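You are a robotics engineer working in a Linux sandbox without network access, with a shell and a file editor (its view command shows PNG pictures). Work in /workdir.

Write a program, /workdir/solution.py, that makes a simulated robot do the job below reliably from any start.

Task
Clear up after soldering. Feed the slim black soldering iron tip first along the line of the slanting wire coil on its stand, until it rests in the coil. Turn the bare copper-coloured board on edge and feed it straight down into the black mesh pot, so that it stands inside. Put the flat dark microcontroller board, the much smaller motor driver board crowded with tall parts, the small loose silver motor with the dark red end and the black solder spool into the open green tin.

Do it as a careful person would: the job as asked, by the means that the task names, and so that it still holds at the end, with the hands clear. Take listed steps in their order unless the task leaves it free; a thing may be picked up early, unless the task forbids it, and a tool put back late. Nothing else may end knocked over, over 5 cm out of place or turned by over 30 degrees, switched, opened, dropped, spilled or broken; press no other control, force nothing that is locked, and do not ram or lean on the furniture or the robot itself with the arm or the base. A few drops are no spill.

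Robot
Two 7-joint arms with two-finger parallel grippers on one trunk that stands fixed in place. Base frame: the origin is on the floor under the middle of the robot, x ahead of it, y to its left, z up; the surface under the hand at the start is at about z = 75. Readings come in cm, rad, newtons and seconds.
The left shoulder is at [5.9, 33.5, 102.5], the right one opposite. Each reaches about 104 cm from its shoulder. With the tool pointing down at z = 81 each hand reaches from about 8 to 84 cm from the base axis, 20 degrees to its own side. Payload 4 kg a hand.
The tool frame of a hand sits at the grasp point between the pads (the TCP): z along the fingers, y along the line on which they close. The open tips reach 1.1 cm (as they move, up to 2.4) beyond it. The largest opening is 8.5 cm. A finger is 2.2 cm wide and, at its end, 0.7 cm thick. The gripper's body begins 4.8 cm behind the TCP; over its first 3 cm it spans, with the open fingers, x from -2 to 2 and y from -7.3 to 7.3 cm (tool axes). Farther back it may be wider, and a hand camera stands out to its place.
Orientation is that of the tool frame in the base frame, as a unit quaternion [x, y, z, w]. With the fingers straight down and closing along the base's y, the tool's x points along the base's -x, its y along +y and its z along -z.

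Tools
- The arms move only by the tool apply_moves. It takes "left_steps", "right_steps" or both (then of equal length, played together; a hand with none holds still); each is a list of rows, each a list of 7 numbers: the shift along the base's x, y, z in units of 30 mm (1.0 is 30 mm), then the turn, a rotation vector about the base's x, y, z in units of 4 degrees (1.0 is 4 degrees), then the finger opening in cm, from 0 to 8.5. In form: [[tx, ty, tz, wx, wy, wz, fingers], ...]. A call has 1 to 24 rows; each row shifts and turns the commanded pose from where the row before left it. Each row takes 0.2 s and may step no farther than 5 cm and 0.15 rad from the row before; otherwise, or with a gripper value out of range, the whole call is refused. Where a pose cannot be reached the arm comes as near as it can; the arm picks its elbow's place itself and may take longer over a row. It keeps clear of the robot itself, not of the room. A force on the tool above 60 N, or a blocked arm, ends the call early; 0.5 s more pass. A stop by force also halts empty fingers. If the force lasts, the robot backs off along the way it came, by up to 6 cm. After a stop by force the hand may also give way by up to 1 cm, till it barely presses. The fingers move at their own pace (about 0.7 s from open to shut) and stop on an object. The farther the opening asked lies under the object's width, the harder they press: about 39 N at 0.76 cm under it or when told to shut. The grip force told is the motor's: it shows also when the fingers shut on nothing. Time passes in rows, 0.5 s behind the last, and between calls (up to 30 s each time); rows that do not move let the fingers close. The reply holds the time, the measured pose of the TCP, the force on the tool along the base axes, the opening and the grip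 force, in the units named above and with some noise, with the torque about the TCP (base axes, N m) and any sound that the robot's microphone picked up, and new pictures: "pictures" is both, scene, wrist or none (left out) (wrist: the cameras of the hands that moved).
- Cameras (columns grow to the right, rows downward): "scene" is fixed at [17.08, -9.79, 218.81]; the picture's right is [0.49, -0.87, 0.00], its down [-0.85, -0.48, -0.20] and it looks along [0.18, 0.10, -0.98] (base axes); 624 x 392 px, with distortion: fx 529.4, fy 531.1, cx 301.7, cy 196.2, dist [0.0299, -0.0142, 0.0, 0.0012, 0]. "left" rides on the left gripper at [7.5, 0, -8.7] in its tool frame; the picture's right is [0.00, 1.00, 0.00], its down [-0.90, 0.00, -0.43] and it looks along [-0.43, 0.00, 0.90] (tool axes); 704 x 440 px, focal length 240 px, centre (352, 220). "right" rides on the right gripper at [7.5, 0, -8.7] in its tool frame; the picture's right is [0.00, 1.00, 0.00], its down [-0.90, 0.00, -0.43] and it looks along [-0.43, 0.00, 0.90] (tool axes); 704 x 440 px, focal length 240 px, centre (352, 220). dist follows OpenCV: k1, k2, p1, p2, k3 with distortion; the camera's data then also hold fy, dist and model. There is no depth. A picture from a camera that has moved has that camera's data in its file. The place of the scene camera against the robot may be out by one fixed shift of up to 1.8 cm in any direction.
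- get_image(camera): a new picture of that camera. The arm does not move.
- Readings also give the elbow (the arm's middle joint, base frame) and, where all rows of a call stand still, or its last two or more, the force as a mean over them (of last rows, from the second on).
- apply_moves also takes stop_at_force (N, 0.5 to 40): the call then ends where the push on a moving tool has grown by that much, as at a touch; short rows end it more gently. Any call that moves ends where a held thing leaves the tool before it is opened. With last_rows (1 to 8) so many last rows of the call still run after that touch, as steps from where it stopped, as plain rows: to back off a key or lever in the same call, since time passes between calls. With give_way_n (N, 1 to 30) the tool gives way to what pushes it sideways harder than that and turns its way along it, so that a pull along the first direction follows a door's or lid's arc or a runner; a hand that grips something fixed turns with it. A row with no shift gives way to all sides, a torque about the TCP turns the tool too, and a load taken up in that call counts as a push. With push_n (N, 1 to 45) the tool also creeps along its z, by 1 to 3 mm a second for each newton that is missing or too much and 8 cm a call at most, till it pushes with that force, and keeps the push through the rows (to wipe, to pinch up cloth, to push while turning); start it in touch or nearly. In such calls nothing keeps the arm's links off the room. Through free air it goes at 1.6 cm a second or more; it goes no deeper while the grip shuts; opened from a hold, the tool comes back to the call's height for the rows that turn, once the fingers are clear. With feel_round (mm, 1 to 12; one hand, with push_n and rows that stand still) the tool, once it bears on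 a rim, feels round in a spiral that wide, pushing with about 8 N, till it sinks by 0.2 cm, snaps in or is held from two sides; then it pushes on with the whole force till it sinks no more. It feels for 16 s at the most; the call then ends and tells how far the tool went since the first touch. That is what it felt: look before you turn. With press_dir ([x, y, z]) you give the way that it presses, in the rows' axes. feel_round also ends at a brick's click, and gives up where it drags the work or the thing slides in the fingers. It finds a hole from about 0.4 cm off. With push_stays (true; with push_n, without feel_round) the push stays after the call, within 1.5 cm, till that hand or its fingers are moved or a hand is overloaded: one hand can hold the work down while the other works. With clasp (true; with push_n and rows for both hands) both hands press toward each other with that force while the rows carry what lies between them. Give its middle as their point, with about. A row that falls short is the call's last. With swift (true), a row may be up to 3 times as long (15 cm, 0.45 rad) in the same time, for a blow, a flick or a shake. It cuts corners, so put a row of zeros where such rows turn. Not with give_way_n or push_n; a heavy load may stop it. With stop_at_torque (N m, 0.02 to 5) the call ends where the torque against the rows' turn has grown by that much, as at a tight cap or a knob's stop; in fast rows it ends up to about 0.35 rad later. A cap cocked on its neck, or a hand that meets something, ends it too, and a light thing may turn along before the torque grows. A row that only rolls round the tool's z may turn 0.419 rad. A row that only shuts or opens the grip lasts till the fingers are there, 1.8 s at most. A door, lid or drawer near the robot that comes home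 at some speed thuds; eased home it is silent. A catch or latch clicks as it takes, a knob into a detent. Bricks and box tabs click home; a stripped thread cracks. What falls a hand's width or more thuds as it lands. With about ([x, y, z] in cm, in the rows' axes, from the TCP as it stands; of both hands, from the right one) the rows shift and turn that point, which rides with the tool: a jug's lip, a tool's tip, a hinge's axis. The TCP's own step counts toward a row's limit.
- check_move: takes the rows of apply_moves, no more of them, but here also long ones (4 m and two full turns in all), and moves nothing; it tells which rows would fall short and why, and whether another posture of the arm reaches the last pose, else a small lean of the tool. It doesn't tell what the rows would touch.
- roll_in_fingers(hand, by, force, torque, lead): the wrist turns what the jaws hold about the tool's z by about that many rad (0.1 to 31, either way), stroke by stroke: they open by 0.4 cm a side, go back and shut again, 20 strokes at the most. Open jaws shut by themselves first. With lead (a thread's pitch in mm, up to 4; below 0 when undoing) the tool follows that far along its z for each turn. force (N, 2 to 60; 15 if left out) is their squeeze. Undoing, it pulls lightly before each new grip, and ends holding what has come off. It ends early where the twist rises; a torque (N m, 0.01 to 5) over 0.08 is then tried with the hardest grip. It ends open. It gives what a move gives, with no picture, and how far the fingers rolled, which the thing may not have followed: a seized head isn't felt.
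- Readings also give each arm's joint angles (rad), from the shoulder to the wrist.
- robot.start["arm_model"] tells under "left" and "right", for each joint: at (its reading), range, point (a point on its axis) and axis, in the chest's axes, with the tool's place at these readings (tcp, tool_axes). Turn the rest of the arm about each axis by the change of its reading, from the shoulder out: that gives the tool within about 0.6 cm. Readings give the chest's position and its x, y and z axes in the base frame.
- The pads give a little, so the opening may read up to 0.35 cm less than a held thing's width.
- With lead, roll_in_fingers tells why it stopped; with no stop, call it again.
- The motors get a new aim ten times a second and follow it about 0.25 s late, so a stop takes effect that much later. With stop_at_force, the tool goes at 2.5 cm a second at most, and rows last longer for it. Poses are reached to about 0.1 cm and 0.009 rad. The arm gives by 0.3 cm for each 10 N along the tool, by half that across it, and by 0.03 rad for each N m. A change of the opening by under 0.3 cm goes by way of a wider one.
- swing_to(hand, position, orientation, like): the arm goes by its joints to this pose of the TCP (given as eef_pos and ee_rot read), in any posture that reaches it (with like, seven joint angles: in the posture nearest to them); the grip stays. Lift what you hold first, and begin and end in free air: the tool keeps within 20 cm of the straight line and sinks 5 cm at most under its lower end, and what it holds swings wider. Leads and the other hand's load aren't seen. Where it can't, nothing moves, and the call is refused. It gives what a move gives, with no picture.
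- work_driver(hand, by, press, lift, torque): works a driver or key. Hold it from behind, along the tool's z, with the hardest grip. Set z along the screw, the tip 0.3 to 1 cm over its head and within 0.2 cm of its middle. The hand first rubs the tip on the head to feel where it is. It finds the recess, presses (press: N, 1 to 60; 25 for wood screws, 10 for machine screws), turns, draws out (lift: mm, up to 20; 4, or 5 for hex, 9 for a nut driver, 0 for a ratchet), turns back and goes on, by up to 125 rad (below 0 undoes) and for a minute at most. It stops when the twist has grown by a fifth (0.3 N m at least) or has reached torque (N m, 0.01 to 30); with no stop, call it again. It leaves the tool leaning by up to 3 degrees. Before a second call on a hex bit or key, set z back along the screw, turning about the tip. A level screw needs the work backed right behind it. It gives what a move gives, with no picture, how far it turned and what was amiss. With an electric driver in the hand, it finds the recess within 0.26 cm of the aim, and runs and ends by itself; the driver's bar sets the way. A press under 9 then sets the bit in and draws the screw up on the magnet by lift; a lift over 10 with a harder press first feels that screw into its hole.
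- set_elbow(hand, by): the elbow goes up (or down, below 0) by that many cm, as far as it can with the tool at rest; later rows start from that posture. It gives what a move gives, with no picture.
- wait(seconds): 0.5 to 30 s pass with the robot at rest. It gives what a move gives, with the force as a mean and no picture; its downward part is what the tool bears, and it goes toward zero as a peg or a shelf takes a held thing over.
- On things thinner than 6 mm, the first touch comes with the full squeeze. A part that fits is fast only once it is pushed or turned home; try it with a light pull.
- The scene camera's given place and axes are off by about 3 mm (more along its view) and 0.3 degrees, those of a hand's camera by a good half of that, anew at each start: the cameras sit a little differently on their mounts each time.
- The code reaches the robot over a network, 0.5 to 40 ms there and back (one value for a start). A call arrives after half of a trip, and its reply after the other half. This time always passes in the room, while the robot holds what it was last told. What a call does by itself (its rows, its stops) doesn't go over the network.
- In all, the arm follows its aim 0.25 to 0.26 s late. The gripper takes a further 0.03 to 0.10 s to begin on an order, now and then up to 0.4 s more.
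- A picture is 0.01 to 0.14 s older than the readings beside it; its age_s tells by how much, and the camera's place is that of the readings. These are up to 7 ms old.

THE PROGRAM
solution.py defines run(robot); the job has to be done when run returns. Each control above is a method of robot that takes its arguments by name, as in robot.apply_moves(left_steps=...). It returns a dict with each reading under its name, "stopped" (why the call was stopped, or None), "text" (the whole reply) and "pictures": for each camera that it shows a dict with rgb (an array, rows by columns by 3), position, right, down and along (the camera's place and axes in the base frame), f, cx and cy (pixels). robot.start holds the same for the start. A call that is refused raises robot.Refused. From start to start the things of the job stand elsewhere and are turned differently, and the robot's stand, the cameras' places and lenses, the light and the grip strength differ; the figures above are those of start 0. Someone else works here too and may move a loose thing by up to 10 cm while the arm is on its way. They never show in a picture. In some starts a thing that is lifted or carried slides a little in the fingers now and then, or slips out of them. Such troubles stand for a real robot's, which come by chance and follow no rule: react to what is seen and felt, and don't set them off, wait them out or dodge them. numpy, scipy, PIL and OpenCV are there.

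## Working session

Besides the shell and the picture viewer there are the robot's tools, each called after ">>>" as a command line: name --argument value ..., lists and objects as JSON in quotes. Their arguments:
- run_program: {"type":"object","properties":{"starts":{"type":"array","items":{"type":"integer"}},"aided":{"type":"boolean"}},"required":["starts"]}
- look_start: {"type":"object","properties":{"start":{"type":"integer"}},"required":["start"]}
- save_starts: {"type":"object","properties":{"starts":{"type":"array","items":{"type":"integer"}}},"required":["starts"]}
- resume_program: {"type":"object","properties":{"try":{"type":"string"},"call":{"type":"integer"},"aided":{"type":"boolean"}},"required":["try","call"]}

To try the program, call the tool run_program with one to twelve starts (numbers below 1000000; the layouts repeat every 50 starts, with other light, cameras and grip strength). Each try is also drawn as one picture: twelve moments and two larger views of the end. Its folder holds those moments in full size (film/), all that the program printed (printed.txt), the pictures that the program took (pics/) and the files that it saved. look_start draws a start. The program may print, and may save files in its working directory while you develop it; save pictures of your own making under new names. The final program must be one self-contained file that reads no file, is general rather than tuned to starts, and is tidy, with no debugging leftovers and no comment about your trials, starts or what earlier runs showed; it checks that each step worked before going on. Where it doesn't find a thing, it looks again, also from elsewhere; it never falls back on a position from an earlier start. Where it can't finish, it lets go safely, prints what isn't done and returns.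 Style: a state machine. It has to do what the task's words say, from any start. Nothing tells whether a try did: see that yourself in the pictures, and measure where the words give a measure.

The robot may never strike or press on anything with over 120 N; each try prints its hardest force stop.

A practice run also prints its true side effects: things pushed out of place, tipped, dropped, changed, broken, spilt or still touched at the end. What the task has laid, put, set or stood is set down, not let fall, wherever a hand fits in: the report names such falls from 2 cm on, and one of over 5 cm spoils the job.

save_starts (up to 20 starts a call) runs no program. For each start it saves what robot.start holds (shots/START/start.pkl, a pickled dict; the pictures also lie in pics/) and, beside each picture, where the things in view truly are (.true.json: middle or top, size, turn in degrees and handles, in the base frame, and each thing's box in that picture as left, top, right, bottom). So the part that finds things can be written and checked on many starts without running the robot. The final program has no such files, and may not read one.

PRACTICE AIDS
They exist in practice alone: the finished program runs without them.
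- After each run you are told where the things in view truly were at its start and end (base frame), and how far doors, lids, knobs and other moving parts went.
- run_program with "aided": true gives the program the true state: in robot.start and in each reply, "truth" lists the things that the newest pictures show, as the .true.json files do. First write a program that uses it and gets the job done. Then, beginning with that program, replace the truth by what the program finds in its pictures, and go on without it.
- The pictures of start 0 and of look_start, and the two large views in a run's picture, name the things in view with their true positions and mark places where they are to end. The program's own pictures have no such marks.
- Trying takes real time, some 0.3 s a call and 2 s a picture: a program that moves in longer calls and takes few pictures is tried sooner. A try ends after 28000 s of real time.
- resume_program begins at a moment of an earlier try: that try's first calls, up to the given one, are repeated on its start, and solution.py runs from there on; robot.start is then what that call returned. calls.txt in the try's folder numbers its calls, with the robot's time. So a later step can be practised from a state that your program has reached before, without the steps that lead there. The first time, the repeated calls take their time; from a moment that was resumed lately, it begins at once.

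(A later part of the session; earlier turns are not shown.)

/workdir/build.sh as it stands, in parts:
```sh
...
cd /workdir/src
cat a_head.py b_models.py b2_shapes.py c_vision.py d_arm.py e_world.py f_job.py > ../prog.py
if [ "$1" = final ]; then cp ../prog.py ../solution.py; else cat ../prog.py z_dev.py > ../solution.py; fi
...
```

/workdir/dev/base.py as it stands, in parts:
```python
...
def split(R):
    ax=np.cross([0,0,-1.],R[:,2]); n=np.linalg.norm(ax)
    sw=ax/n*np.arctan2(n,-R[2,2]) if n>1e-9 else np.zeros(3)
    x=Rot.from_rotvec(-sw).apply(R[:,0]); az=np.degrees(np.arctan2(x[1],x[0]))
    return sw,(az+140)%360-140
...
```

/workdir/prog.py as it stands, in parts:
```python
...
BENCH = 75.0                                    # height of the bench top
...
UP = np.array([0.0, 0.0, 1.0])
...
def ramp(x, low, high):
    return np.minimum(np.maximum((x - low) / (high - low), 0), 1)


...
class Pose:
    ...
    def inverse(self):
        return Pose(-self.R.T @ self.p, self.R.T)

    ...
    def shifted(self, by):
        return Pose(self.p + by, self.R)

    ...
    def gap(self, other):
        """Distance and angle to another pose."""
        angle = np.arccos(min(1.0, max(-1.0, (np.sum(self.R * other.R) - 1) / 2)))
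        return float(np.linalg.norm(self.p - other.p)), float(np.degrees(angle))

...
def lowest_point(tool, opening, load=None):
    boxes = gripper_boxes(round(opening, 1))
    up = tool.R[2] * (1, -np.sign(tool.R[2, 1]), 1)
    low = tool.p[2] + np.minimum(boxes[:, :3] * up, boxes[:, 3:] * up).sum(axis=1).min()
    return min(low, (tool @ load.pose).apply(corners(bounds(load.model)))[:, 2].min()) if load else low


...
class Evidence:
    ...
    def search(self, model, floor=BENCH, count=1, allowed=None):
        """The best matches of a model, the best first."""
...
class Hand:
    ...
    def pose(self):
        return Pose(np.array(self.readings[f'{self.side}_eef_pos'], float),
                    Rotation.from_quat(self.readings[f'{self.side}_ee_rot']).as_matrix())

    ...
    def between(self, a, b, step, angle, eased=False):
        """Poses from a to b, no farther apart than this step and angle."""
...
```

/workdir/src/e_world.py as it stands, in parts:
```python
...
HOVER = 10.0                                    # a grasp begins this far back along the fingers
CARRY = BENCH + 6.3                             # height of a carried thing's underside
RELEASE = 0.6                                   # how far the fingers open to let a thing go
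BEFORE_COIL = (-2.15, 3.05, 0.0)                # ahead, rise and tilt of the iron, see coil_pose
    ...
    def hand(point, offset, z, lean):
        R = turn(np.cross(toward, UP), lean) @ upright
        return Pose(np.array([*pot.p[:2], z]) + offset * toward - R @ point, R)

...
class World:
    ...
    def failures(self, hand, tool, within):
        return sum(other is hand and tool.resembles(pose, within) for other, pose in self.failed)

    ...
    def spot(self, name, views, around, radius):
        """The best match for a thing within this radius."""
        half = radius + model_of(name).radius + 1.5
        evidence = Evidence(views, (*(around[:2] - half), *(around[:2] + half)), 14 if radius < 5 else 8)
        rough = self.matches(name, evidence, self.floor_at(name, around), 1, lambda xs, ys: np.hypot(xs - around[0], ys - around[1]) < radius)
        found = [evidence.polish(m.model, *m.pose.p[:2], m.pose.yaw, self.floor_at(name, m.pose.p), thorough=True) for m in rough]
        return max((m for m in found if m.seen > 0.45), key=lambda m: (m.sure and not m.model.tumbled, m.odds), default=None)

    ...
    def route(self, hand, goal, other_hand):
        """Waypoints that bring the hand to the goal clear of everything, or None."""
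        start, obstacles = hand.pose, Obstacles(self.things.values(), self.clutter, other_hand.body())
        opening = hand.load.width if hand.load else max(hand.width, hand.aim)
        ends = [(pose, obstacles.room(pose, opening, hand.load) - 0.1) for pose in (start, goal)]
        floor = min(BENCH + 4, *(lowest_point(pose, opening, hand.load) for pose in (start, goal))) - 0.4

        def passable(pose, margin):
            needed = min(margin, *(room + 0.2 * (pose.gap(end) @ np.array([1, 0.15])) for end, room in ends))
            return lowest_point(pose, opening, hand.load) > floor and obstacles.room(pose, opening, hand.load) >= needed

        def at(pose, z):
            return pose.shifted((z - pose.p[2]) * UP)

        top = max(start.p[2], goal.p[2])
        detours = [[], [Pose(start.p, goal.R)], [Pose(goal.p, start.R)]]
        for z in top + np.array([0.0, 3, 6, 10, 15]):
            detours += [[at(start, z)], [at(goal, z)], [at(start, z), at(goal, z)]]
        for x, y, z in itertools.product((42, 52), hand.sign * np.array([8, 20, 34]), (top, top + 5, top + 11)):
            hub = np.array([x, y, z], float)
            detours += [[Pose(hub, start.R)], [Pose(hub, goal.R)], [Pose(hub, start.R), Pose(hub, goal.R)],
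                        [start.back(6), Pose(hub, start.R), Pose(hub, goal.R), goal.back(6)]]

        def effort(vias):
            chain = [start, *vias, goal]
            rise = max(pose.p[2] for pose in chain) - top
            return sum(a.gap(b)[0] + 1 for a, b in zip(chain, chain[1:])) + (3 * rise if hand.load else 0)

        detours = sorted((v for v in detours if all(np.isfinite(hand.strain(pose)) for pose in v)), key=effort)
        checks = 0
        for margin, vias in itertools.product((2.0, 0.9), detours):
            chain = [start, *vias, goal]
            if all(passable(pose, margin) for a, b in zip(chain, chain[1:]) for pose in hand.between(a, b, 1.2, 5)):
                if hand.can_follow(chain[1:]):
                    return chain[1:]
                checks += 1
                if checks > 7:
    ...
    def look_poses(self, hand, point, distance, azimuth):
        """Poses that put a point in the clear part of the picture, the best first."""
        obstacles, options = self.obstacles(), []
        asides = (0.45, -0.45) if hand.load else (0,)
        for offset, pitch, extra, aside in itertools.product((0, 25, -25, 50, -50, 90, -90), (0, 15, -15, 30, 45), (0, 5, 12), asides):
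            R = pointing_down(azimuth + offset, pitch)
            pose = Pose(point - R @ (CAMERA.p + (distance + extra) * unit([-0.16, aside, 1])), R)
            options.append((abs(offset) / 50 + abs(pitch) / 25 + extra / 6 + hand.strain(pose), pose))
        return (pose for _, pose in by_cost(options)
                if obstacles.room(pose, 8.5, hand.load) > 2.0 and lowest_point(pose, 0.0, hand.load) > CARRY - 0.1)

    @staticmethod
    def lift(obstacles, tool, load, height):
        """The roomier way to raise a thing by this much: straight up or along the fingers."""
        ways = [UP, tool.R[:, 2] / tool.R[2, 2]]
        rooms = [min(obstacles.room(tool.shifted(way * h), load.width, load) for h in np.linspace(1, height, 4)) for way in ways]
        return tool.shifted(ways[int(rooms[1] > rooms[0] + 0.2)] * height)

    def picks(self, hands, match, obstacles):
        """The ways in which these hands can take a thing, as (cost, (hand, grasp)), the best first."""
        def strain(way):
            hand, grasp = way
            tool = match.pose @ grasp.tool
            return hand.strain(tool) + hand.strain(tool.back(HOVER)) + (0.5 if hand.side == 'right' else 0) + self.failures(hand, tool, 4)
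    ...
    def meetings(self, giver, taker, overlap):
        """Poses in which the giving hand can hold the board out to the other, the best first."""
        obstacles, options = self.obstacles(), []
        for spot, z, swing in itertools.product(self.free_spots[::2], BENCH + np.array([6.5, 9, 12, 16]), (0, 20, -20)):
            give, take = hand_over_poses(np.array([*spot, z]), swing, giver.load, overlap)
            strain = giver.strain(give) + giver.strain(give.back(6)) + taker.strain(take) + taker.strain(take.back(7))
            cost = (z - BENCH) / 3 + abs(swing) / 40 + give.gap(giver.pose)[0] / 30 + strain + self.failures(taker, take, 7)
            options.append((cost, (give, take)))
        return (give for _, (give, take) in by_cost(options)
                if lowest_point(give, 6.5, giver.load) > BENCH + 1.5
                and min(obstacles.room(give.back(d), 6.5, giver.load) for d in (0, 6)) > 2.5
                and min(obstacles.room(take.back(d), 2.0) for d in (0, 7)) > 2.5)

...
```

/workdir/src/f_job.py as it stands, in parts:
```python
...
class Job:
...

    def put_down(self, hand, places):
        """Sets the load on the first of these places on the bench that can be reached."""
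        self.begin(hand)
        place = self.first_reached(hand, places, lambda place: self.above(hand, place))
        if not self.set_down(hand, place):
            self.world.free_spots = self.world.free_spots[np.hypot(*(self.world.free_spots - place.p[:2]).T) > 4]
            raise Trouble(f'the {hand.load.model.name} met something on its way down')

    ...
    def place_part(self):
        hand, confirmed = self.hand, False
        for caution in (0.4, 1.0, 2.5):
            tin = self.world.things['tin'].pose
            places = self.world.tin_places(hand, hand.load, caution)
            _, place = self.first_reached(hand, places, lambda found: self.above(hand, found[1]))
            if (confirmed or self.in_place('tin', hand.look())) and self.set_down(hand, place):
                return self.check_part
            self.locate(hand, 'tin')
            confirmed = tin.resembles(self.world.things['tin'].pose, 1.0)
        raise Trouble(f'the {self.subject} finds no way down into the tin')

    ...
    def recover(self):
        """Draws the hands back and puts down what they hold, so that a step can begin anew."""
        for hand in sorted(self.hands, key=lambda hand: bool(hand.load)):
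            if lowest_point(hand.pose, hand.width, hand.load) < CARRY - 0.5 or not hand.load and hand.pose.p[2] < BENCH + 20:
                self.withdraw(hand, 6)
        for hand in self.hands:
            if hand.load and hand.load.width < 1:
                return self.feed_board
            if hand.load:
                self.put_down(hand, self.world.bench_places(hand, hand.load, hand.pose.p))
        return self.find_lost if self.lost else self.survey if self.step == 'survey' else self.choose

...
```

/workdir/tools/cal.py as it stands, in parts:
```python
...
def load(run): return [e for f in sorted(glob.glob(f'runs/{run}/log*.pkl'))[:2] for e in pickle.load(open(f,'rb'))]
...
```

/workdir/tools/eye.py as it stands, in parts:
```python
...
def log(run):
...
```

```bash
cd /workdir && python3 - <<'E'
import glob,re,pickle
import numpy as np
for r in sorted(glob.glob('runs/0[23]*/log.txt')):
    L=open(r).read().split('\n'); st=''
    for i,l in enumerate(L):
        m=re.match(r'\[(\d+)\] (\w+) ',l)
        if m: st=m[2]
        if 'left the fingers' in l:
            name=l.split('the ')[1].split()[0]
            p=[x for x in L[max(0,i-4):i] if ' p[' in x]; h=[x for x in L[max(0,i-4):i] if 'HELD' in x]
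            nxt=[x for x in L[i:i+25] if 'spot r3 ' in x and name in x]
            print(r[5:-8],st,name,re.search(r' p(\[.*?\])',p[-1])[1] if p else '',h[-1].split(' z ')[-1] if h else '', '->',re.search(r'(#\d+).*?(\[.*?\])',nxt[0]).groups() if nxt else None)
E
```

```text
035_start63 feed_board board [59.62, -36.73, 85.42] 81.0 -> None
035_start63 place_part controller [56.11, 13.21, 85.63] 83.4 -> ('#5', '[58.32  4.32 75.  ]')
035_start63 place_part spool [49.63, 37.88, 85.22] 82.8 -> ('#8', '[50.95 15.53 75.4 ]')
036_start67 hand_over board [50.16, -8.7, 83.52] 81.1 -> ('#1', '[53.62 -7.1  75.  ]')
037_start69 move_aside board [51.59, -39.17, 79.17] 76.8 -> ('#1', '[ 52.13 -39.75  75.  ]')
037_start69 take_part driver [58.84, -12.64, 82.6] 79.7 -> ('#6', '[ 59.28 -13.69  75.  ]')
038_start81 feed_board board [53.97, -41.06, 97.24] 92.8 -> ('#1', '[ 48.67 -36.71  75.  ]')
038_start81 feed_board board [46.0, -33.55, 96.83] 93.9 -> ('#1', '[ 46.65 -34.35  75.  ]')
038_start81 take_part spool [56.0, 49.11, 83.88] 81.3 -> ('#8', '[56.38 49.35 75.  ]')
038_start83 feed_board board [ 50.02 -28.85  83.65] 89.5 -> None
038_start85 hand_over board [ 46.63 -16.93  77.34] 81.4 -> ('#1', '[ 46.13 -19.38  75.  ]')
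038_start89 aim_iron iron [61.76, -12.02, 89.7] 87.2 -> ('#4', '[ 63.23 -19.39  75.  ]')
```

```bash
cd /workdir && python3 - <<'E'
from tools.ed import *
sub('e_world.py',"""CARRY = BENCH + 6.3                             # height of a carried thing's underside
""","""LOW, HIGH = BENCH + 4.0, BENCH + 6.3            # a carried thing's underside over the bench, and over the tin
""")
sub('e_world.py',"floor = min(BENCH + 4, *(","floor = min(LOW, *(")
sub('e_world.py',"""        for z in top + np.array([0.0, 3, 6, 10, 15]):
            detours += [[at(start, z)], [at(goal, z)], [at(start, z), at(goal, z)]]
""","""        for z in top + np.array([0.0, 1, 3, 6, 10, 15]):
            detours += [[at(start, z)], [at(goal, z)], [at(start, z), at(goal, z)]]
            if hand.load and start.p[2] + 1 < z < top + 4:
                detours += [[at(pose, start.p[2]), at(pose, z), at(goal, z)] for pose in hand.between(start, goal, 3.5, 180)[:-1]]
""")
between('e_world.py',"        def effort(vias):","        detours = sorted(",'''        def effort(vias):
            """The length of a way; with a load, which should not have far to fall, its high stretches count for more."""
            chain, weight = [start, *vias, goal], 0.5 if hand.load else 0
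            base = min(start.p[2], goal.p[2])
            return sum((a.gap(b)[0] + 1) * (1 + weight * ((a.p[2] + b.p[2]) / 2 - base)) for a, b in zip(chain, chain[1:]))

''')
sub('e_world.py',"lowest_point(pose, 0.0, hand.load) > CARRY - 0.1)","lowest_point(pose, 0.0, hand.load) > HIGH - 0.1)")
sub('e_world.py','''        """Poses in which the giving hand can hold the board out to the other, the best first."""
        obstacles, options = self.obstacles(), []
''','''        """Poses in which the giving hand can hold the board out to the other: low and far from the bench's edge first."""
        obstacles, options = self.obstacles(), []
        front = np.min(self.free_spots[:, 0], initial=np.inf)
''')
sub('e_world.py',"""            cost = (z - BENCH) / 3 + abs(swing) / 40 + give.gap(giver.pose)[0] / 30 + strain + self.failures(taker, take, 7)
            options.append((cost, (give, take)))""","""            risk = (z - BENCH) / 3 + ramp(spot[0] - front, 8, 0) + self.failures(taker, take, 7)
            options.append((risk + strain + abs(swing) / 40 + give.gap(giver.pose)[0] / 30, (give, take)))""")
between('f_job.py',"    @staticmethod\n    def above","    def put_down",'''    @staticmethod
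    def above(hand, place, height):
        return (place @ hand.load.pose.inverse()).shifted((height - place.p[2]) * UP)

''')
sub('f_job.py',"lambda place: self.above(hand, place))","lambda place: self.above(hand, place, LOW))")
sub('f_job.py',"self.above(hand, found[1]))","self.above(hand, found[1], HIGH))")
sub('f_job.py',"hand.width, hand.load) < CARRY - 0.5 or","hand.width, hand.load) < LOW - 0.5 or")
E
grep -n "CARRY\|height" src/*.py | grep -v "heights"
```

```text
src/a_head.py:22:BENCH = 75.0                                    # height of the bench top
src/b_models.py:6:    """Points, at one height in a thing's own frame, where a cue is expected (or ruled out)."""
src/c_vision.py:172:        """The cue maps at one height; the last few are kept."""
src/c_vision.py:320:    """Points on whatever rises from the bench, where neighbouring views agree on its height."""
src/d_arm.py:152:    def untwist(self, height):
src/d_arm.py:153:        """Goes to this height while the last joint turns to the middle of its range."""
src/d_arm.py:155:        self.play(self.rows([Pose(here.p + (height - here.p[2]) * t * UP, here.R @ turn(UP, -twist * t))
src/e_world.py:219:    def lift(obstacles, tool, load, height):
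src/e_world.py:222:        rooms = [min(obstacles.room(tool.shifted(way * h), load.width, load) for h in np.linspace(1, height, 4)) for way in ways]
src/e_world.py:223:        return tool.shifted(ways[int(rooms[1] > rooms[0] + 0.2)] * height)
src/f_job.py:281:    def pick(self, hand, name, options, height):
src/f_job.py:282:        """Takes a thing and lifts it by this height."""
src/f_job.py:305:        hand.glide(self.world.lift(self.world.obstacles(), tool, hand.load, height), step=1.0)
src/f_job.py:332:    def above(hand, place, height):
src/f_job.py:333:        return (place @ hand.load.pose.inverse()).shifted((height - place.p[2]) * UP)
src/f_job.py:371:    def take(self, hand, name, height):
src/f_job.py:372:        self.pick(hand, name, lambda: (grasp for _, (_, grasp) in self.ways(name, [hand])), height)
src/f_job.py:485:            self.pick(hand, name, lambda: (grasp for _, grasp in self.aside_ways(name, [hand])), CARRY - BENCH)
src/f_job.py:631:        self.take(self.hand, self.subject, CARRY - BENCH)
```

```bash
cd /workdir && ls && wc -l src/* && grep -n "CARRY" -r src tools | head -20
```

```text
build.sh
dev
pics
prog.py
runs
shots
solution.py
src
start0
tools
v
   121 src/a_head.py
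   184 src/b2_shapes.py
   210 src/b_models.py
   398 src/c_vision.py
   184 src/d_arm.py
   343 src/e_world.py
   705 src/f_job.py
   104 src/z_dev.py
  2249 total
src/f_job.py:485:            self.pick(hand, name, lambda: (grasp for _, grasp in self.aside_ways(name, [hand])), CARRY - BENCH)
src/f_job.py:631:        self.take(self.hand, self.subject, CARRY - BENCH)
```

```bash
cd /workdir && cat src/f_job.py | sed -n 1,420p
```

```text
# ---------------------------------------------------------------- the job

STEPS = ('iron', 'board', *PARTS)
GOALS = {'iron': 'stand', 'board': 'pot', **dict.fromkeys(PARTS, 'tin')}
TRIES = 9                                       # setbacks after which a step is given up
OVERLAP = 1.2                                   # how far the pads reach over the board's faces
SURVEY_ROWS = ((45, 116, 12, (49, 38, 27, 16, 5)),          # camera x, z, pitch and the stops in y
               (56, 116, 14, (0.5, 10.5, 21.5, 32.5, 43.5, 53)),
               (64, 119, 22, (49, 38, 27, 16, 5)))


class Job:
    """The state machine: each state is a method that does its part and returns the next state."""

    def __init__(self, robot):
        readings = dict(robot.start)
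        self.robot = robot
        self.hands = self.left, self.right = Hand(robot, 'left', readings), Hand(robot, 'right', readings)
        self.world = World()
        self.done = set()
        self.setbacks = dict.fromkeys(('survey', *STEPS), 0)
        self.step = 'survey'                    # the step that is under way
        self.subject = None                     # the thing that is being moved for it
        self.hand = self.left                   # the hand that moves it
        self.roll = 0.0                         # of the left hand about the coil's line
        self.lost = None                        # where a thing was when it left the fingers
        self.set_aside = set()
        self.blind_spots = []                   # poses from which a thing didn't show although it was there
        self.reviews = 0

    def run(self, state=None):
        state = state or self.survey
        while state:
            try:
                state = state()
            except (Trouble, self.robot.Refused) as trouble:
                print(f'{self.step}: {trouble}')
                self.setbacks[self.step] += 1
                if isinstance(trouble, Dropped):
                    self.lost = trouble.match
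                state = self.recover if self.setbacks[self.step] < TRIES + 4 else self.finish

    # ------------------------------------------------------------ moving and looking

    def other(self, hand):
        return self.right if hand is self.left else self.left

    def reach(self, hand, goal):
        """Goes to a goal if there is a clear way to it; tells whether there was."""
        route = self.world.route(hand, goal, self.other(hand))
        if route:
            hand.move(*route)
        return bool(route)

    def travel(self, hand, goal):
        self.first_reached(hand, [goal])

    def first_reached(self, hand, options, goal_of=lambda option: option):
        """Goes to the goal of the first option to which there is a clear way, and returns that option."""
        if hand.winding > (1.35 if hand.load else 1):
            self.unwind(hand)
        barred = []
        for option in options:
            goal = goal_of(option)
            if not any(goal.resembles(other, 4.5) for other in barred):
                if self.reach(hand, goal):
                    return option
                barred.append(goal)
                if len(barred) == 6:
                    break
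        if hand.winding > 1:
            self.unwind(hand)
        raise Trouble(f'no clear way for the {hand.side} hand')

    def unwind(self, hand):
        """Brings the arm back into its usual posture, high above everything."""
        here = hand.pose
        high = perch(here.p[1])
        goals = high, Pose(high.p, pointing_down(hand.azimuth(here))), here.shifted((high.p[2] - here.p[2]) * UP)
        if any(self.reach(hand, goal) for goal in goals):
            hand.swing(high)

    def park(self, hand):
        if hand.pose.gap(hand.home)[0] > 2:
            self.travel(hand, hand.home)

    def begin(self, hand):
        """Gives the bench to one hand."""
        self.park(self.other(hand))
        self.hand = hand

    def nearer_hand(self, point):
        return self.left if point[1] > -12 else self.right

    def look_at(self, hand, point, distance, azimuth):
        self.first_reached(hand, self.world.look_poses(hand, point, distance, azimuth))
        return hand.look()

    def inspect(self, hand, match, azimuths=()):
        """Close pictures of the place where a thing should be."""
        rise, distance = {'tin': (2, 25), 'pot': (9.8, 18), 'iron': (0, 22)}.get(match.model.name, (1, 20))
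        point = np.array([*match.pose.p[:2], BENCH + rise])
        return [self.look_at(hand, point, distance, azimuth) for azimuth in [*azimuths] or [hand.azimuth(hand.pose)]]

    def scan(self, hand, stops):
        """Pictures from high above, where nothing is in the way."""
        views = []
        for x, y, z, pitch in stops:
            R = pointing_down(0, pitch)
            pose = Pose(np.array([x, y, z], float) - R @ CAMERA.p, R)
            if views:
                hand.move(pose)
            else:
                self.travel(hand, pose)
            views.append(hand.look())
        return views

    def scan_bench(self):
        views = {}
        for hand in self.hands:
            self.begin(hand)
            views[hand] = self.scan(hand, [(x, y * hand.sign, z, pitch) for x, z, pitch, ys in SURVEY_ROWS for y in ys])
        return views

    def verify(self, name, candidates, hand=None):
        """Goes through the likely places of a thing, and looks closely at each until it is found."""
        for candidate in candidates:
            looker = hand or self.nearer_hand(candidate.pose.p)
            self.begin(looker)
            if any(self.world.look_poses(looker, candidate.pose.p, 20, 0)):
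                match = self.world.spot(name, self.inspect(looker, candidate, (-35, 35)), candidate.pose.p, 3)
                if match and match.sure:
                    self.world.things[name] = match
                    return True
        return False

    def seek(self, name, around, hand):
        """Looks for a thing that isn't where it was: round that place, then over the whole bench."""
        x, y = np.clip(around[0], 48, 62), np.clip(around[1] * hand.sign, -4, 42) * hand.sign
        self.begin(hand)
        views = self.scan(hand, [(x - 4, y - 8, 116, 12), (x - 4, y + 8, 116, 12), (x + 2, y, 117, 20)])
        area = (*np.maximum(around[:2] - 25, WORK_AREA[:2]), *np.minimum(around[:2] + 25, WORK_AREA[2:]))
        if not self.verify(name, self.world.candidates(name, Evidence(views, area, 6), 4), hand if hand.load else None):
            self.seek_everywhere(name)

    def seek_everywhere(self, name):
        if any(hand.load for hand in self.hands):
            raise Trouble(f'the {name} is not where it was')
        evidence = Evidence(sum(self.scan_bench().values(), []), WORK_AREA, 6)
        if not self.verify(name, self.world.candidates(name, evidence, 4)):
            self.setbacks[self.step] += 2
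            raise Trouble(f'the {name} is not to be found')

    def sighted(self, name, views):
        """Finds a thing again in new pictures; tells how far it is from where it was thought to be, or None."""
        known = self.world.things[name]
        for radius in (2.5, 14):
            match = self.world.spot(name, views, known.pose.p, radius)
            if match and match.odds >= (0.85 if match.model is known.model and match.pose.gap(known.pose)[0] < 0.5 else 1):
                return self.world.update(match)
        return None

    def follow(self, hand, name, views):
        """Like sighted, but looks from elsewhere if the thing doesn't show in these pictures."""
        moved = self.sighted(name, views) if views else None
        if moved is None:
            self.withdraw(hand, 4)
            moved = self.sighted(name, self.inspect(hand, self.world.things[name], hand.azimuth(hand.pose) * 0.6 + np.array([-30, 30])))
        if moved is None:
            self.seek(name, self.world.things[name].pose.p, hand)
            self.begin(hand)
        return np.inf if moved is None else moved

    def stays(self, hand, name):
        """Whether a thing is still where it was. If it doesn't show from here, it is first looked at from elsewhere."""
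        here, view = hand.pose, hand.look()
        steep = unit(view.pose.p - self.world.things[name].pose.p)[2] > 0.67
        moved = self.sighted(name, [view]) if steep else None
        if moved is not None:
            return moved < 0.8
        if any(here.resembles(pose, 7) for pose in self.blind_spots):
            return True
        if self.follow(hand, name, []) < 0.8:
            self.blind_spots.append(here)
        return False

    def locate(self, hand, name, azimuths=()):
        """Looks closely at a thing until it is found where it was expected."""
        for _ in range(4):
            if self.follow(hand, name, self.inspect(hand, self.world.things[name], azimuths)) < 1.5:
                return
        raise Trouble(f'the {name} is not to be pinned down')

    def in_place(self, name, view):
        """Whether a thing still shows where it was, if only in part."""
        match = self.world.things[name]
        again = refined(match, [view], 12, stiffness=0.4)
        turned = np.radians(wrap(again.pose.yaw - match.pose.yaw)) * match.model.radius
        return again.sure and np.hypot(again.pose.gap(match.pose)[0], turned) < 0.55

    def coil_shift(self, view):
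        """How far the coil stands from where it is thought to be, or None if it doesn't show there."""
        coil = coil_pose(self.world.things['stand'].pose, 1.69, -2.42, 0)
        sight = Sight(view, coil.p)
        shift, score = sight.shift(COIL_MARKS, sight.facing(coil))
        return shift if score > 0.3 and abs(shift @ coil.R[:, 1]) < 0.7 and np.linalg.norm(shift) < 1.15 else None

    def iron_rests(self):
        """Looks whether the iron's handle stands out of the coil."""
        self.begin(self.left)
        for azimuth in (10, -40, 60):
            views = self.inspect(self.left, self.world.things['stand'], [azimuth])
            match = self.world.spot('stand', views, self.world.things['stand'].pose.p, 12)
            if match and match.sure:
                self.world.update(match)
            seated = self.world.seated_iron()
            sight = Sight(views[0], seated.pose.p)
            if sight.shift(HANDLE_MARKS, sight.facing(seated.pose))[1] > 0.45:
                self.world.things['iron'] = seated
                return True
        return False

    def board_lean(self):
        """Looks into the pot; tells how far the board leans in it, or None if it isn't there."""
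        self.begin(self.right)
        views = self.inspect(self.right, self.world.things['pot'], (-50, 10, 60))
        self.follow(self.right, 'pot', views)
        pot = self.world.things['pot'].pose
        sights = [Sight(view, pot.p + 4 * UP) for view in views]

        def score(v):
            return np.mean([sight.score(SHADED_BOARD_MARKS, leaning_board(pot, 20 * v[0], v[1])) for sight in sights])

        best, top = climb(score, np.array(max(itertools.product(np.arange(0, 18, 0.75), np.arange(-2.7, 2.7, 0.6)), key=score)), 0.2)
        return float(np.degrees(np.arccos(leaning_board(pot, 20 * best[0], best[1]).R[2, 1]))) if top > 0.2 else None

    def lie_in_tin(self, hand, names):
        """Looks into the tin; tells which of these things show in it."""
        self.begin(hand)
        views = self.inspect(hand, self.world.things['tin'])
        before = self.world.things['tin'].pose
        if self.follow(hand, 'tin', views) > 1.5:
            moved = self.world.things['tin'].pose @ before.inverse()
            self.world.things |= {name: replace(self.world.things[name], pose=moved @ self.world.things[name].pose) for name in names}
            views = self.inspect(hand, self.world.things['tin'])
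        shown = set()
        for name in names:
            place = self.world.things[name].pose.p
            match = self.world.spot(name, views, place, 3.5)
            if match and match.sure and self.world.in_tin(match.pose.p):
                self.world.update(match)
                shown.add(name)
            elif self.world.covered(place, views):
                shown.add(name)
        return shown

    # ------------------------------------------------------------ picking up and setting down

    def approach(self, hand, name, options):
        """Brings the hand just before a thing, for the best of the grasps that `options` yields; returns that grasp."""
        def hover(grasp):
            hand.aim = grasp.opening
            return (self.world.things[name].pose @ grasp.tool).back(HOVER)

        self.begin(hand)
        for _ in range(5):
            grasp = self.first_reached(hand, options(), hover)
            if not self.stays(hand, name):
                continue
            tool = self.world.things[name].pose @ grasp.tool
            if not hand.can_follow([tool]):
                self.world.failed += [(hand, tool)] * 4
                continue
            hand.move(tool.back(4.5))
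            if self.stays(hand, name):
                return grasp
        raise Trouble(f'the {name} does not stay put')

    def pick(self, hand, name, options, height):
        """Takes a thing and lifts it by this height."""
        grasp = self.approach(hand, name, options)
        match = self.world.things[name]
        tool = match.pose @ grasp.tool
        self.world.failed.append((hand, tool))
        hand.settle(tool.back(4.5))
        blocked = hand.creep(tool.back(0.7), step=0.5, guard=3.0)
        if not blocked:
            hand.settle(tool.back(0.7))
            hand.creep(tool.back(-0.4 if name == 'board' else 0), step=0.1, guard=2.0)
        if blocked or hand.pose.p[2] > tool.p[2] + 0.45:
            raise Trouble(f'the fingers met something beside the {name}')
        hand.fingers(grasp.width - grasp.slack - 0.8)
        if abs(hand.width - grasp.width + 0.05) > grasp.slack:
            hand.fingers(grasp.opening)
            raise Trouble(f'the fingers missed the {name}')
        self.world.failed.pop()
        tool = hand.pose
        held = tool @ grasp.tool.inverse()
        offset = match.pose.p - held.p
        held = standing(*(held.p + offset - tool.R[:, 1] * (offset @ tool.R[:, 1]))[:2], held.yaw, match.pose.p[2])
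        hand.load = Load(match.model, tool.inverse() @ held, hand.width)
        del self.world.things[name]
        hand.glide(self.world.lift(self.world.obstacles(), tool, hand.load, height), step=1.0)

    def set_down(self, hand, place):
        """Lowers the load onto a place from above it, lets go and draws back; tells whether the way down was free."""
        load = hand.load
        tool = place @ load.pose.inverse()
        above = tool.shifted((hand.pose.p[2] - tool.p[2]) * UP)
        hand.settle(above)
        if not hand.creep(tool.shifted(1.0 * UP), step=0.5, guard=2.5):
            hand.creep(tool.shifted((BENCH - 0.6 - place.p[2]) * UP), step=0.15, guard=2.0)
        if hand.pose.p[2] > tool.p[2] + 1.5:
            hand.glide(above)
            return False
        hand.let_go(RELEASE)
        self.world.things[load.model.name] = Match(load.model, place, 1.0)
        self.withdraw(hand, HOVER)
        return True

    def withdraw(self, hand, distance):
        """Takes the hand out from among the things, along the fingers or straight up."""
        obstacles, tool = self.world.obstacles(), hand.pose
        ways = [-tool.R[:, 2], UP]
        rooms = [sum(min(obstacles.room(tool.shifted(way * d), hand.width, hand.load), 1) for d in np.linspace(0.5, distance, 10))
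                 - 5 * np.isinf(hand.strain(tool.shifted(way * distance))) for way in ways]
        hand.glide(tool.shifted(ways[int(rooms[1] > rooms[0] + 0.3)] * distance), step=1.5)

    @staticmethod
    def above(hand, place, height):
        return (place @ hand.load.pose.inverse()).shifted((height - place.p[2]) * UP)

    def put_down(self, hand, places):
        """Sets the load on the first of these places on the bench that can be reached."""
        self.begin(hand)
        place = self.first_reached(hand, places, lambda place: self.above(hand, place, LOW))
        if not self.set_down(hand, place):
            self.world.free_spots = self.world.free_spots[np.hypot(*(self.world.free_spots - place.p[:2]).T) > 4]
            raise Trouble(f'the {hand.load.model.name} met something on its way down')

    def lower_and_leave(self, hand):
        """Lowers the load just as it is held until it bears on something, and lets go of it."""
        hand.creep(hand.pose.shifted((BENCH - 0.5 - lowest_point(hand.pose, hand.width, hand.load)) * UP), step=0.3, guard=2.0)
        self.lost = Match(hand.load.model, hand.pose @ hand.load.pose, 0.0)
        hand.let_go(1.2)
        self.withdraw(hand, HOVER)

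    # ------------------------------------------------------------ ways to do each step

    def ways(self, name, hands):
        """The ways to take a thing on to its goal, as (cost, (hand, grasp)), the best first."""
        world, match, judged = self.world, self.world.things[name], {}

        def onward(way):
            hand, grasp = way
            load = load_of(match, grasp)
            if name == 'iron':
                return min(world.feed_cost(hand, load, roll) for roll in (0, 15, -15))
            if name == 'board':
                return 0.0 if grasp.width < 6 else np.inf
            kind = hand.side, round(grasp.width, 1), *np.round(grasp.tool.R[2], 2)
            if kind not in judged:
                judged[kind] = next(world.tin_places(hand, load), None)
            return max(judged[kind][0] - 2.0, 0.0) if judged[kind] else np.inf

        hands = [hand for hand in hands if name in PARTS or hand is self.left]
        return cheapest_first(itertools.islice(world.picks(hands, match, world.obstacles(without=[name])), 60), onward)

    def take(self, hand, name, height):
        self.pick(hand, name, lambda: (grasp for _, (_, grasp) in self.ways(name, [hand])), height)

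    def handy(self, match):
        """Whether the left hand takes a thing from this place with ease."""
        name = match.model.name
        picks = self.world.picks([self.left], match, self.world.obstacles(without=[name]))
        return any(name != 'board' or grasp.width < 6 for _, (_, grasp) in itertools.takewhile(lambda way: way[0] < 1.5, picks))

    def handy_places(self, hand, load, near):
        places = itertools.islice(self.world.bench_places(hand, load, near), 100)
        return (place for place in places if self.handy(Match(load.model, place, 1.0)))

    def aside_ways(self, name, hands):
        """The ways to take a thing to a handy place, as (hand, grasp), the best first."""
        match = self.world.things[name]
        picks = itertools.islice(self.world.picks(hands, match, self.world.obstacles(without=[name])), 5)
        return (way for _, way in picks if any(self.handy_places(way[0], load_of(match, way[1]), match.pose.p)))

    def shut_in_by_iron(self):
        """A thing that could hardly be taken once the iron's handle stands out over it."""
        for name in STEPS[1:]:
            match = self.world.things.get(name)
            if match and name not in self.set_aside | self.done and match.pose.gap(self.world.things['stand'].pose)[0] < 16:
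                later = self.world.obstacles(without=STEPS, extra=[self.world.seated_iron()])
                costs = [next(self.world.picks(self.hands, match, obstacles), (np.inf,))[0]
                         for obstacles in (self.world.obstacles(without=[name]), later)]
                if costs[1] > max(costs[0] + 1.5, 3.0):
                    return name
        return None

    def calibrate(self, hand, point):
        self.begin(hand)
        views = [self.look_at(hand, point, distance, azimuth - 20 * hand.sign)
                 for distance, azimuth in ((27, -70), (20, -20), (27, 30), (20, 90))]
        mount, matched = calibrate(views, point)
        if matched > 30:
            hand.mount = mount

    # ------------------------------------------------------------ states

    def survey(self):
        """Finds the things and the clutter round them, and how the cameras sit."""
        for hand in self.hands:
            hand.aim = 0.3
            hand.untwist(110)
            hand.swing(perch(hand.home.p[1]))
        views = self.scan_bench()
        for hand in self.hands:
            hand.bench_colour = bench_colour(views[hand])
```

```bash
cd /workdir && cat src/f_job.py | sed -n 420,705p
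```

```text
            hand.bench_colour = bench_colour(views[hand])
            for view in views[hand]:
                view.correct(hand.mount, hand.bench_colour)
        everything = sum(views.values(), [])
        evidence = Evidence(everything, WORK_AREA, 6)
        self.world = World()
        names = ('tin', 'pot', 'stand', 'board', 'iron', 'motor', 'spool', 'controller', 'driver')
        for name in names:
            self.world.things |= {name: match for match in self.world.candidates(name, evidence, 3)[:1]}
        self.world.map_clutter(everything, evidence)
        for hand, name in ((self.right, 'board'), (self.left, 'stand')):
            if name in self.world.things:
                self.calibrate(hand, self.world.things[name].pose.p)
                for view in views[hand]:
                    view.correct(hand.mount, hand.bench_colour)
        evidence = Evidence(everything, WORK_AREA, 6)
        for name in names:
            match = self.world.things.get(name)
            if match:
                match = self.world.things[name] = refined(match, everything, 6, thorough=True)
                if match.sure or self.verify(name, [match]):
                    continue
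            if not self.verify(name, self.world.candidates(name, evidence, 4)):
                self.world.things.pop(name, None)
        return self.choose

    def choose(self):
        """Takes up the first step that is still open, or what has to be moved for it."""
        things, self.blind_spots = self.world.things, []
        waiting = [s for s in STEPS if s not in self.done and self.setbacks[s] < TRIES]
        if not waiting:
            return self.review
        self.step = self.subject = waiting[0]
        for name in (self.step, GOALS[self.step]):
            if name not in things:
                self.seek_everywhere(name)
        if self.step == 'iron':
            self.subject = self.shut_in_by_iron()
            if self.subject:
                return self.move_aside
        for name in waiting if self.step in PARTS else waiting[:1]:
            way = next(self.ways(name, self.hands), None) if name in things else None
            if way and (way[0] < 6 + self.setbacks[self.step] or self.handy(things[name])):
                self.step, self.subject, self.hand = name, name, way[1][0]
                return {'iron': self.take_iron, 'board': self.take_board}.get(name, self.take_part)
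        match = things[self.step]
        if self.step in PARTS and self.world.in_tin(match.pose.p):
            self.done.add(self.step)
            return self.choose
        neighbours = sorted((n for n in waiting[1:] if n in things and things[n].pose.gap(match.pose)[0] < 13),
                            key=lambda n: things[n].pose.gap(match.pose)[0])
        for name in (self.step, *neighbours):
            if name not in self.set_aside and any(self.aside_ways(name, self.hands)):
                self.subject = name
                return self.move_aside
        self.set_aside.clear()
        self.world.failed.clear()
        raise Trouble('no grasp has room')

    def move_aside(self):
        """Puts a thing on a bare place of the bench, to clear the way or to pass it across."""
        name = self.subject
        self.set_aside.add(name)
        hand = next(self.aside_ways(name, self.hands), (None,))[0]
        if hand:
            self.pick(hand, name, lambda: (grasp for _, grasp in self.aside_ways(name, [hand])), CARRY - BENCH)
            self.put_down(hand, self.handy_places(hand, hand.load, (hand.pose @ hand.load.pose).p))
            self.locate(hand, name)
        return self.choose

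    def take_iron(self):
        self.begin(self.left)
        self.locate(self.left, 'stand', (-60, 0, 60))
        self.take(self.left, 'iron', 3.0)
        return self.aim_iron

    def aim_iron(self):
        """Brings the tip before the coil's mouth, and makes sure that both are where they are thought to be."""
        hand = self.left
        for _ in range(4):
            stand = self.world.things['stand']
            rolls = by_cost((self.world.feed_cost(hand, hand.load, roll), roll) for roll in (0, 15, -15, 30, -30))

            def tool(roll, back=1.5):
                iron = coil_pose(stand.pose, *BEFORE_COIL, roll=roll)
                return iron.shifted(-back * iron.R[:, 0]) @ hand.load.pose.inverse()

            self.roll = self.first_reached(hand, (roll for _, roll in rolls), tool)
            hand.creep(tool(self.roll, 0), step=0.4, guard=3.0)
            shift = self.coil_shift(hand.look())
            if shift is not None:
                across = stand.pose.R[:, 1]
                self.world.things['stand'] = replace(stand, pose=stand.pose.shifted(across * (shift @ across)))
                return self.feed_iron
            hand.glide(tool(self.roll))
            self.locate(hand, 'stand', (45, 110))
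        raise Trouble('the coil does not show before the tip')

    def feed_iron(self):
        """Feeds the iron into the coil, which its handle fills closely.

        Held a little flatter than the coil, the tip draws the light stand into line and the lower side of the
        shoulder enters first. Then the iron is straightened and goes down to its seat.
        """
        hand, stand = self.left, self.world.things['stand']

        def go(*keys, side=0.0, step=0.3, guard=4.0):
            tools = [coil_pose(stand.pose, *key, side, self.roll) @ hand.load.pose.inverse() for key in keys]
            return hand.creep(*tools, step=step, guard=guard)

        def where():
            """How far the shoulder is ahead of, beside and above the coil's mouth."""
            return (stand.pose.local((hand.pose @ hand.load.pose).apply(SHOULDER)) - COIL_MOUTH) * (-1, 1, 1)

        def draw_out(*keys):
            ahead, side, rise = where()
            go((ahead - 0.75 * max(0.4 - rise, 0), max(rise, 0.4), 2.2), side=side)
            go(*keys)

        entered = not go(BEFORE_COIL, (-1.4, 2.0, 2), (-0.85, 1.2, 9))
        for side in (0, 0.15, -0.15, 0) if entered else ():
            go((0.55, 0.1, 9), (1.15, -0.8, 9), side=side, step=0.12, guard=3.0)
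            ahead, _, rise = where()
            stopped = go((ahead - 0.07, rise + 0.1, 9), (ahead - 0.07, rise + 0.1, 2.2), (ahead + 0.75 * (rise + 3.2), -3.2, 2.2),
                         side=side, step=0.15, guard=3.0)
            ahead, side, rise = where()
            if rise < -1.7 and stopped:
                drift = stand.pose.R @ (SEATED[0] - ahead + 0.75 * (SEATED[1] - rise), side, 0)
                self.world.things['stand'] = replace(stand, pose=stand.pose.shifted(drift))
                return self.leave_iron
            if rise < -1.7:
                break
            draw_out((-2.25, 1.2, 9), (-0.85, 1.2, 9))
        ahead = where()[0] + 0.75 * where()[2]
        draw_out((ahead - 0.9, 1.2, 2.2), (ahead - 3.4, 4.5, 2.2))
        raise Trouble('the iron does not go into the coil')

    def leave_iron(self):
        hand = self.left
        hand.let_go(1.2)
        self.world.things['iron'] = self.world.seated_iron()
        hand.glide(hand.pose.back(7))
        if not self.iron_rests():
            raise Dropped(self.world.things.pop('iron'))
        self.done.add('iron')
        return self.choose

    def take_board(self):
        self.take(self.left, 'board', 3.0)
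        return self.hand_over

    def hand_over(self):
        """Passes the board to the right hand, which takes it by its faces and so can stand it on edge."""
        left, right, model = self.left, self.right, self.left.load.model
        right.aim = 2.0
        self.first_reached(left, self.world.meetings(left, right, OVERLAP))
        board = left.pose @ left.load.pose
        taker = taking_pose(board, np.sign(board.R[2, 1]), OVERLAP)
        self.world.failed.append((right, taker))
        self.travel(right, taker.back(7))
        right.move(taker.back(3))
        right.settle(taker.back(3))
        if right.creep(taker, step=0.5, guard=3.0):
            raise Trouble('the right hand met the board')
        right.settle(taker)
        right.fingers(0)
        if right.width < 0.08:
            right.fingers(2.0)
            raise Trouble('the right hand missed the board')
        self.world.failed.pop()
        right.load = Load(model, right.pose.inverse() @ board, right.width)
        left.let_go(1.5)
        left.glide(left.pose.back(6), step=1.5)
        return self.feed_board

    def feed_board(self):
        """Feeds the board down into the pot, and leaves it close to the wall, where it stands too steeply to slide."""
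        hand = self.right
        self.begin(hand)
        for _ in range(4):
            way = self.first_reached(hand, self.world.pot_ways(hand), lambda w: pot_poses(self.world.things['pot'].pose, hand.load, *w)[0])
            if self.stays(hand, 'pot'):
                break
        else:
            raise Trouble('the pot does not stay put')
        over, inside, footed, tipped = pot_poses(self.world.things['pot'].pose, hand.load, *way)
        hand.settle(over.back(-0.5))
        if not hand.creep(inside, step=0.5, guard=2.0):
            hand.settle(inside)
            hand.creep(footed, footed.shifted(-2.0 * UP), step=0.15, guard=2.0)
        if hand.pose.p[2] > footed.p[2] + 0.6:
            hand.glide(Pose(over.p, hand.pose.R), step=0.8)
            raise Trouble('the board met something on its way into the pot')
        hand.let_go(0.64)
        hand.glide(tipped, step=0.25)
        hand.glide(tipped.back(1.2), step=0.3)
        hand.glide(tipped.back(2.5), tipped.back(2.5).shifted(5 * UP))
        return self.check_board

    def check_board(self):
        lean = self.board_lean()
        if lean is None:
            raise Dropped(Match(model_of('board'), self.world.things['pot'].pose, 0.0))
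        if lean < 35:
            self.done.add('board')
        else:
            print('The board has slid down in the pot, out of the reach of the fingers.')
            self.setbacks['board'] = TRIES
        return self.choose

    def take_part(self):
        self.take(self.hand, self.subject, CARRY - BENCH)
        return self.place_part

    def place_part(self):
        hand, confirmed = self.hand, False
        for caution in (0.4, 1.0, 2.5):
            tin = self.world.things['tin'].pose
            places = self.world.tin_places(hand, hand.load, caution)
            _, place = self.first_reached(hand, places, lambda found: self.above(hand, found[1], HIGH))
            if (confirmed or self.in_place('tin', hand.look())) and self.set_down(hand, place):
                return self.check_part
            self.locate(hand, 'tin')
            confirmed = tin.resembles(self.world.things['tin'].pose, 1.0)
        raise Trouble(f'the {self.subject} finds no way down into the tin')

    def check_part(self):
        if not self.lie_in_tin(self.hand, [self.subject]):
            raise Dropped(self.world.things.pop(self.subject))
        self.done.add(self.subject)
        return self.choose

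    def recover(self):
        """Draws the hands back and puts down what they hold, so that a step can begin anew."""
        for hand in sorted(self.hands, key=lambda hand: bool(hand.load)):
            if lowest_point(hand.pose, hand.width, hand.load) < LOW - 0.5 or not hand.load and hand.pose.p[2] < BENCH + 20:
                self.withdraw(hand, 6)
        for hand in self.hands:
            if hand.load and hand.load.width < 1:
                return self.feed_board
            if hand.load:
                self.put_down(hand, self.world.bench_places(hand, hand.load, hand.pose.p))
        return self.find_lost if self.lost else self.survey if self.step == 'survey' else self.choose

    def find_lost(self):
        """Looks for what has left the fingers, first in its goal if it was close to that."""
        name, place = self.lost.model.name, self.lost.pose.p
        goal = self.world.things.get(GOALS[name])
        self.lost = None
        self.set_aside.discard(name)
        self.world.fallen.add(name)
        if goal and np.linalg.norm((goal.pose.p - place)[:2]) < 8:
            if name == 'iron' and self.iron_rests():
                self.done.add(name)
                return self.choose
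            if name == 'board' and self.board_lean() is not None:
                return self.check_board
        self.seek(name, place, self.hand)
        return self.choose

    def review(self):
        """Looks once more at all that has been done, and takes up again what doesn't hold."""
        self.reviews += 1
        parts = [name for name in PARTS if name in self.done]
        undone = set(parts) - self.lie_in_tin(self.left, parts) if parts else set()
        if 'iron' in self.done and not self.iron_rests():
            undone.add('iron')
        for name in undone:
            self.done.remove(name)
            del self.world.things[name]
        return self.choose if undone and self.reviews < 3 else self.finish

    def finish(self):
        for hand in self.hands:
            try:
                if hand.load:
                    self.lower_and_leave(hand)
                self.park(hand)
            except (Trouble, self.robot.Refused) as trouble:
                print(trouble)
        left_over = [step for step in STEPS if step not in self.done]
        print('Not done: ' + ', '.join(left_over) if left_over else 'All done.')


def run(robot):
    Job(robot).run()
```

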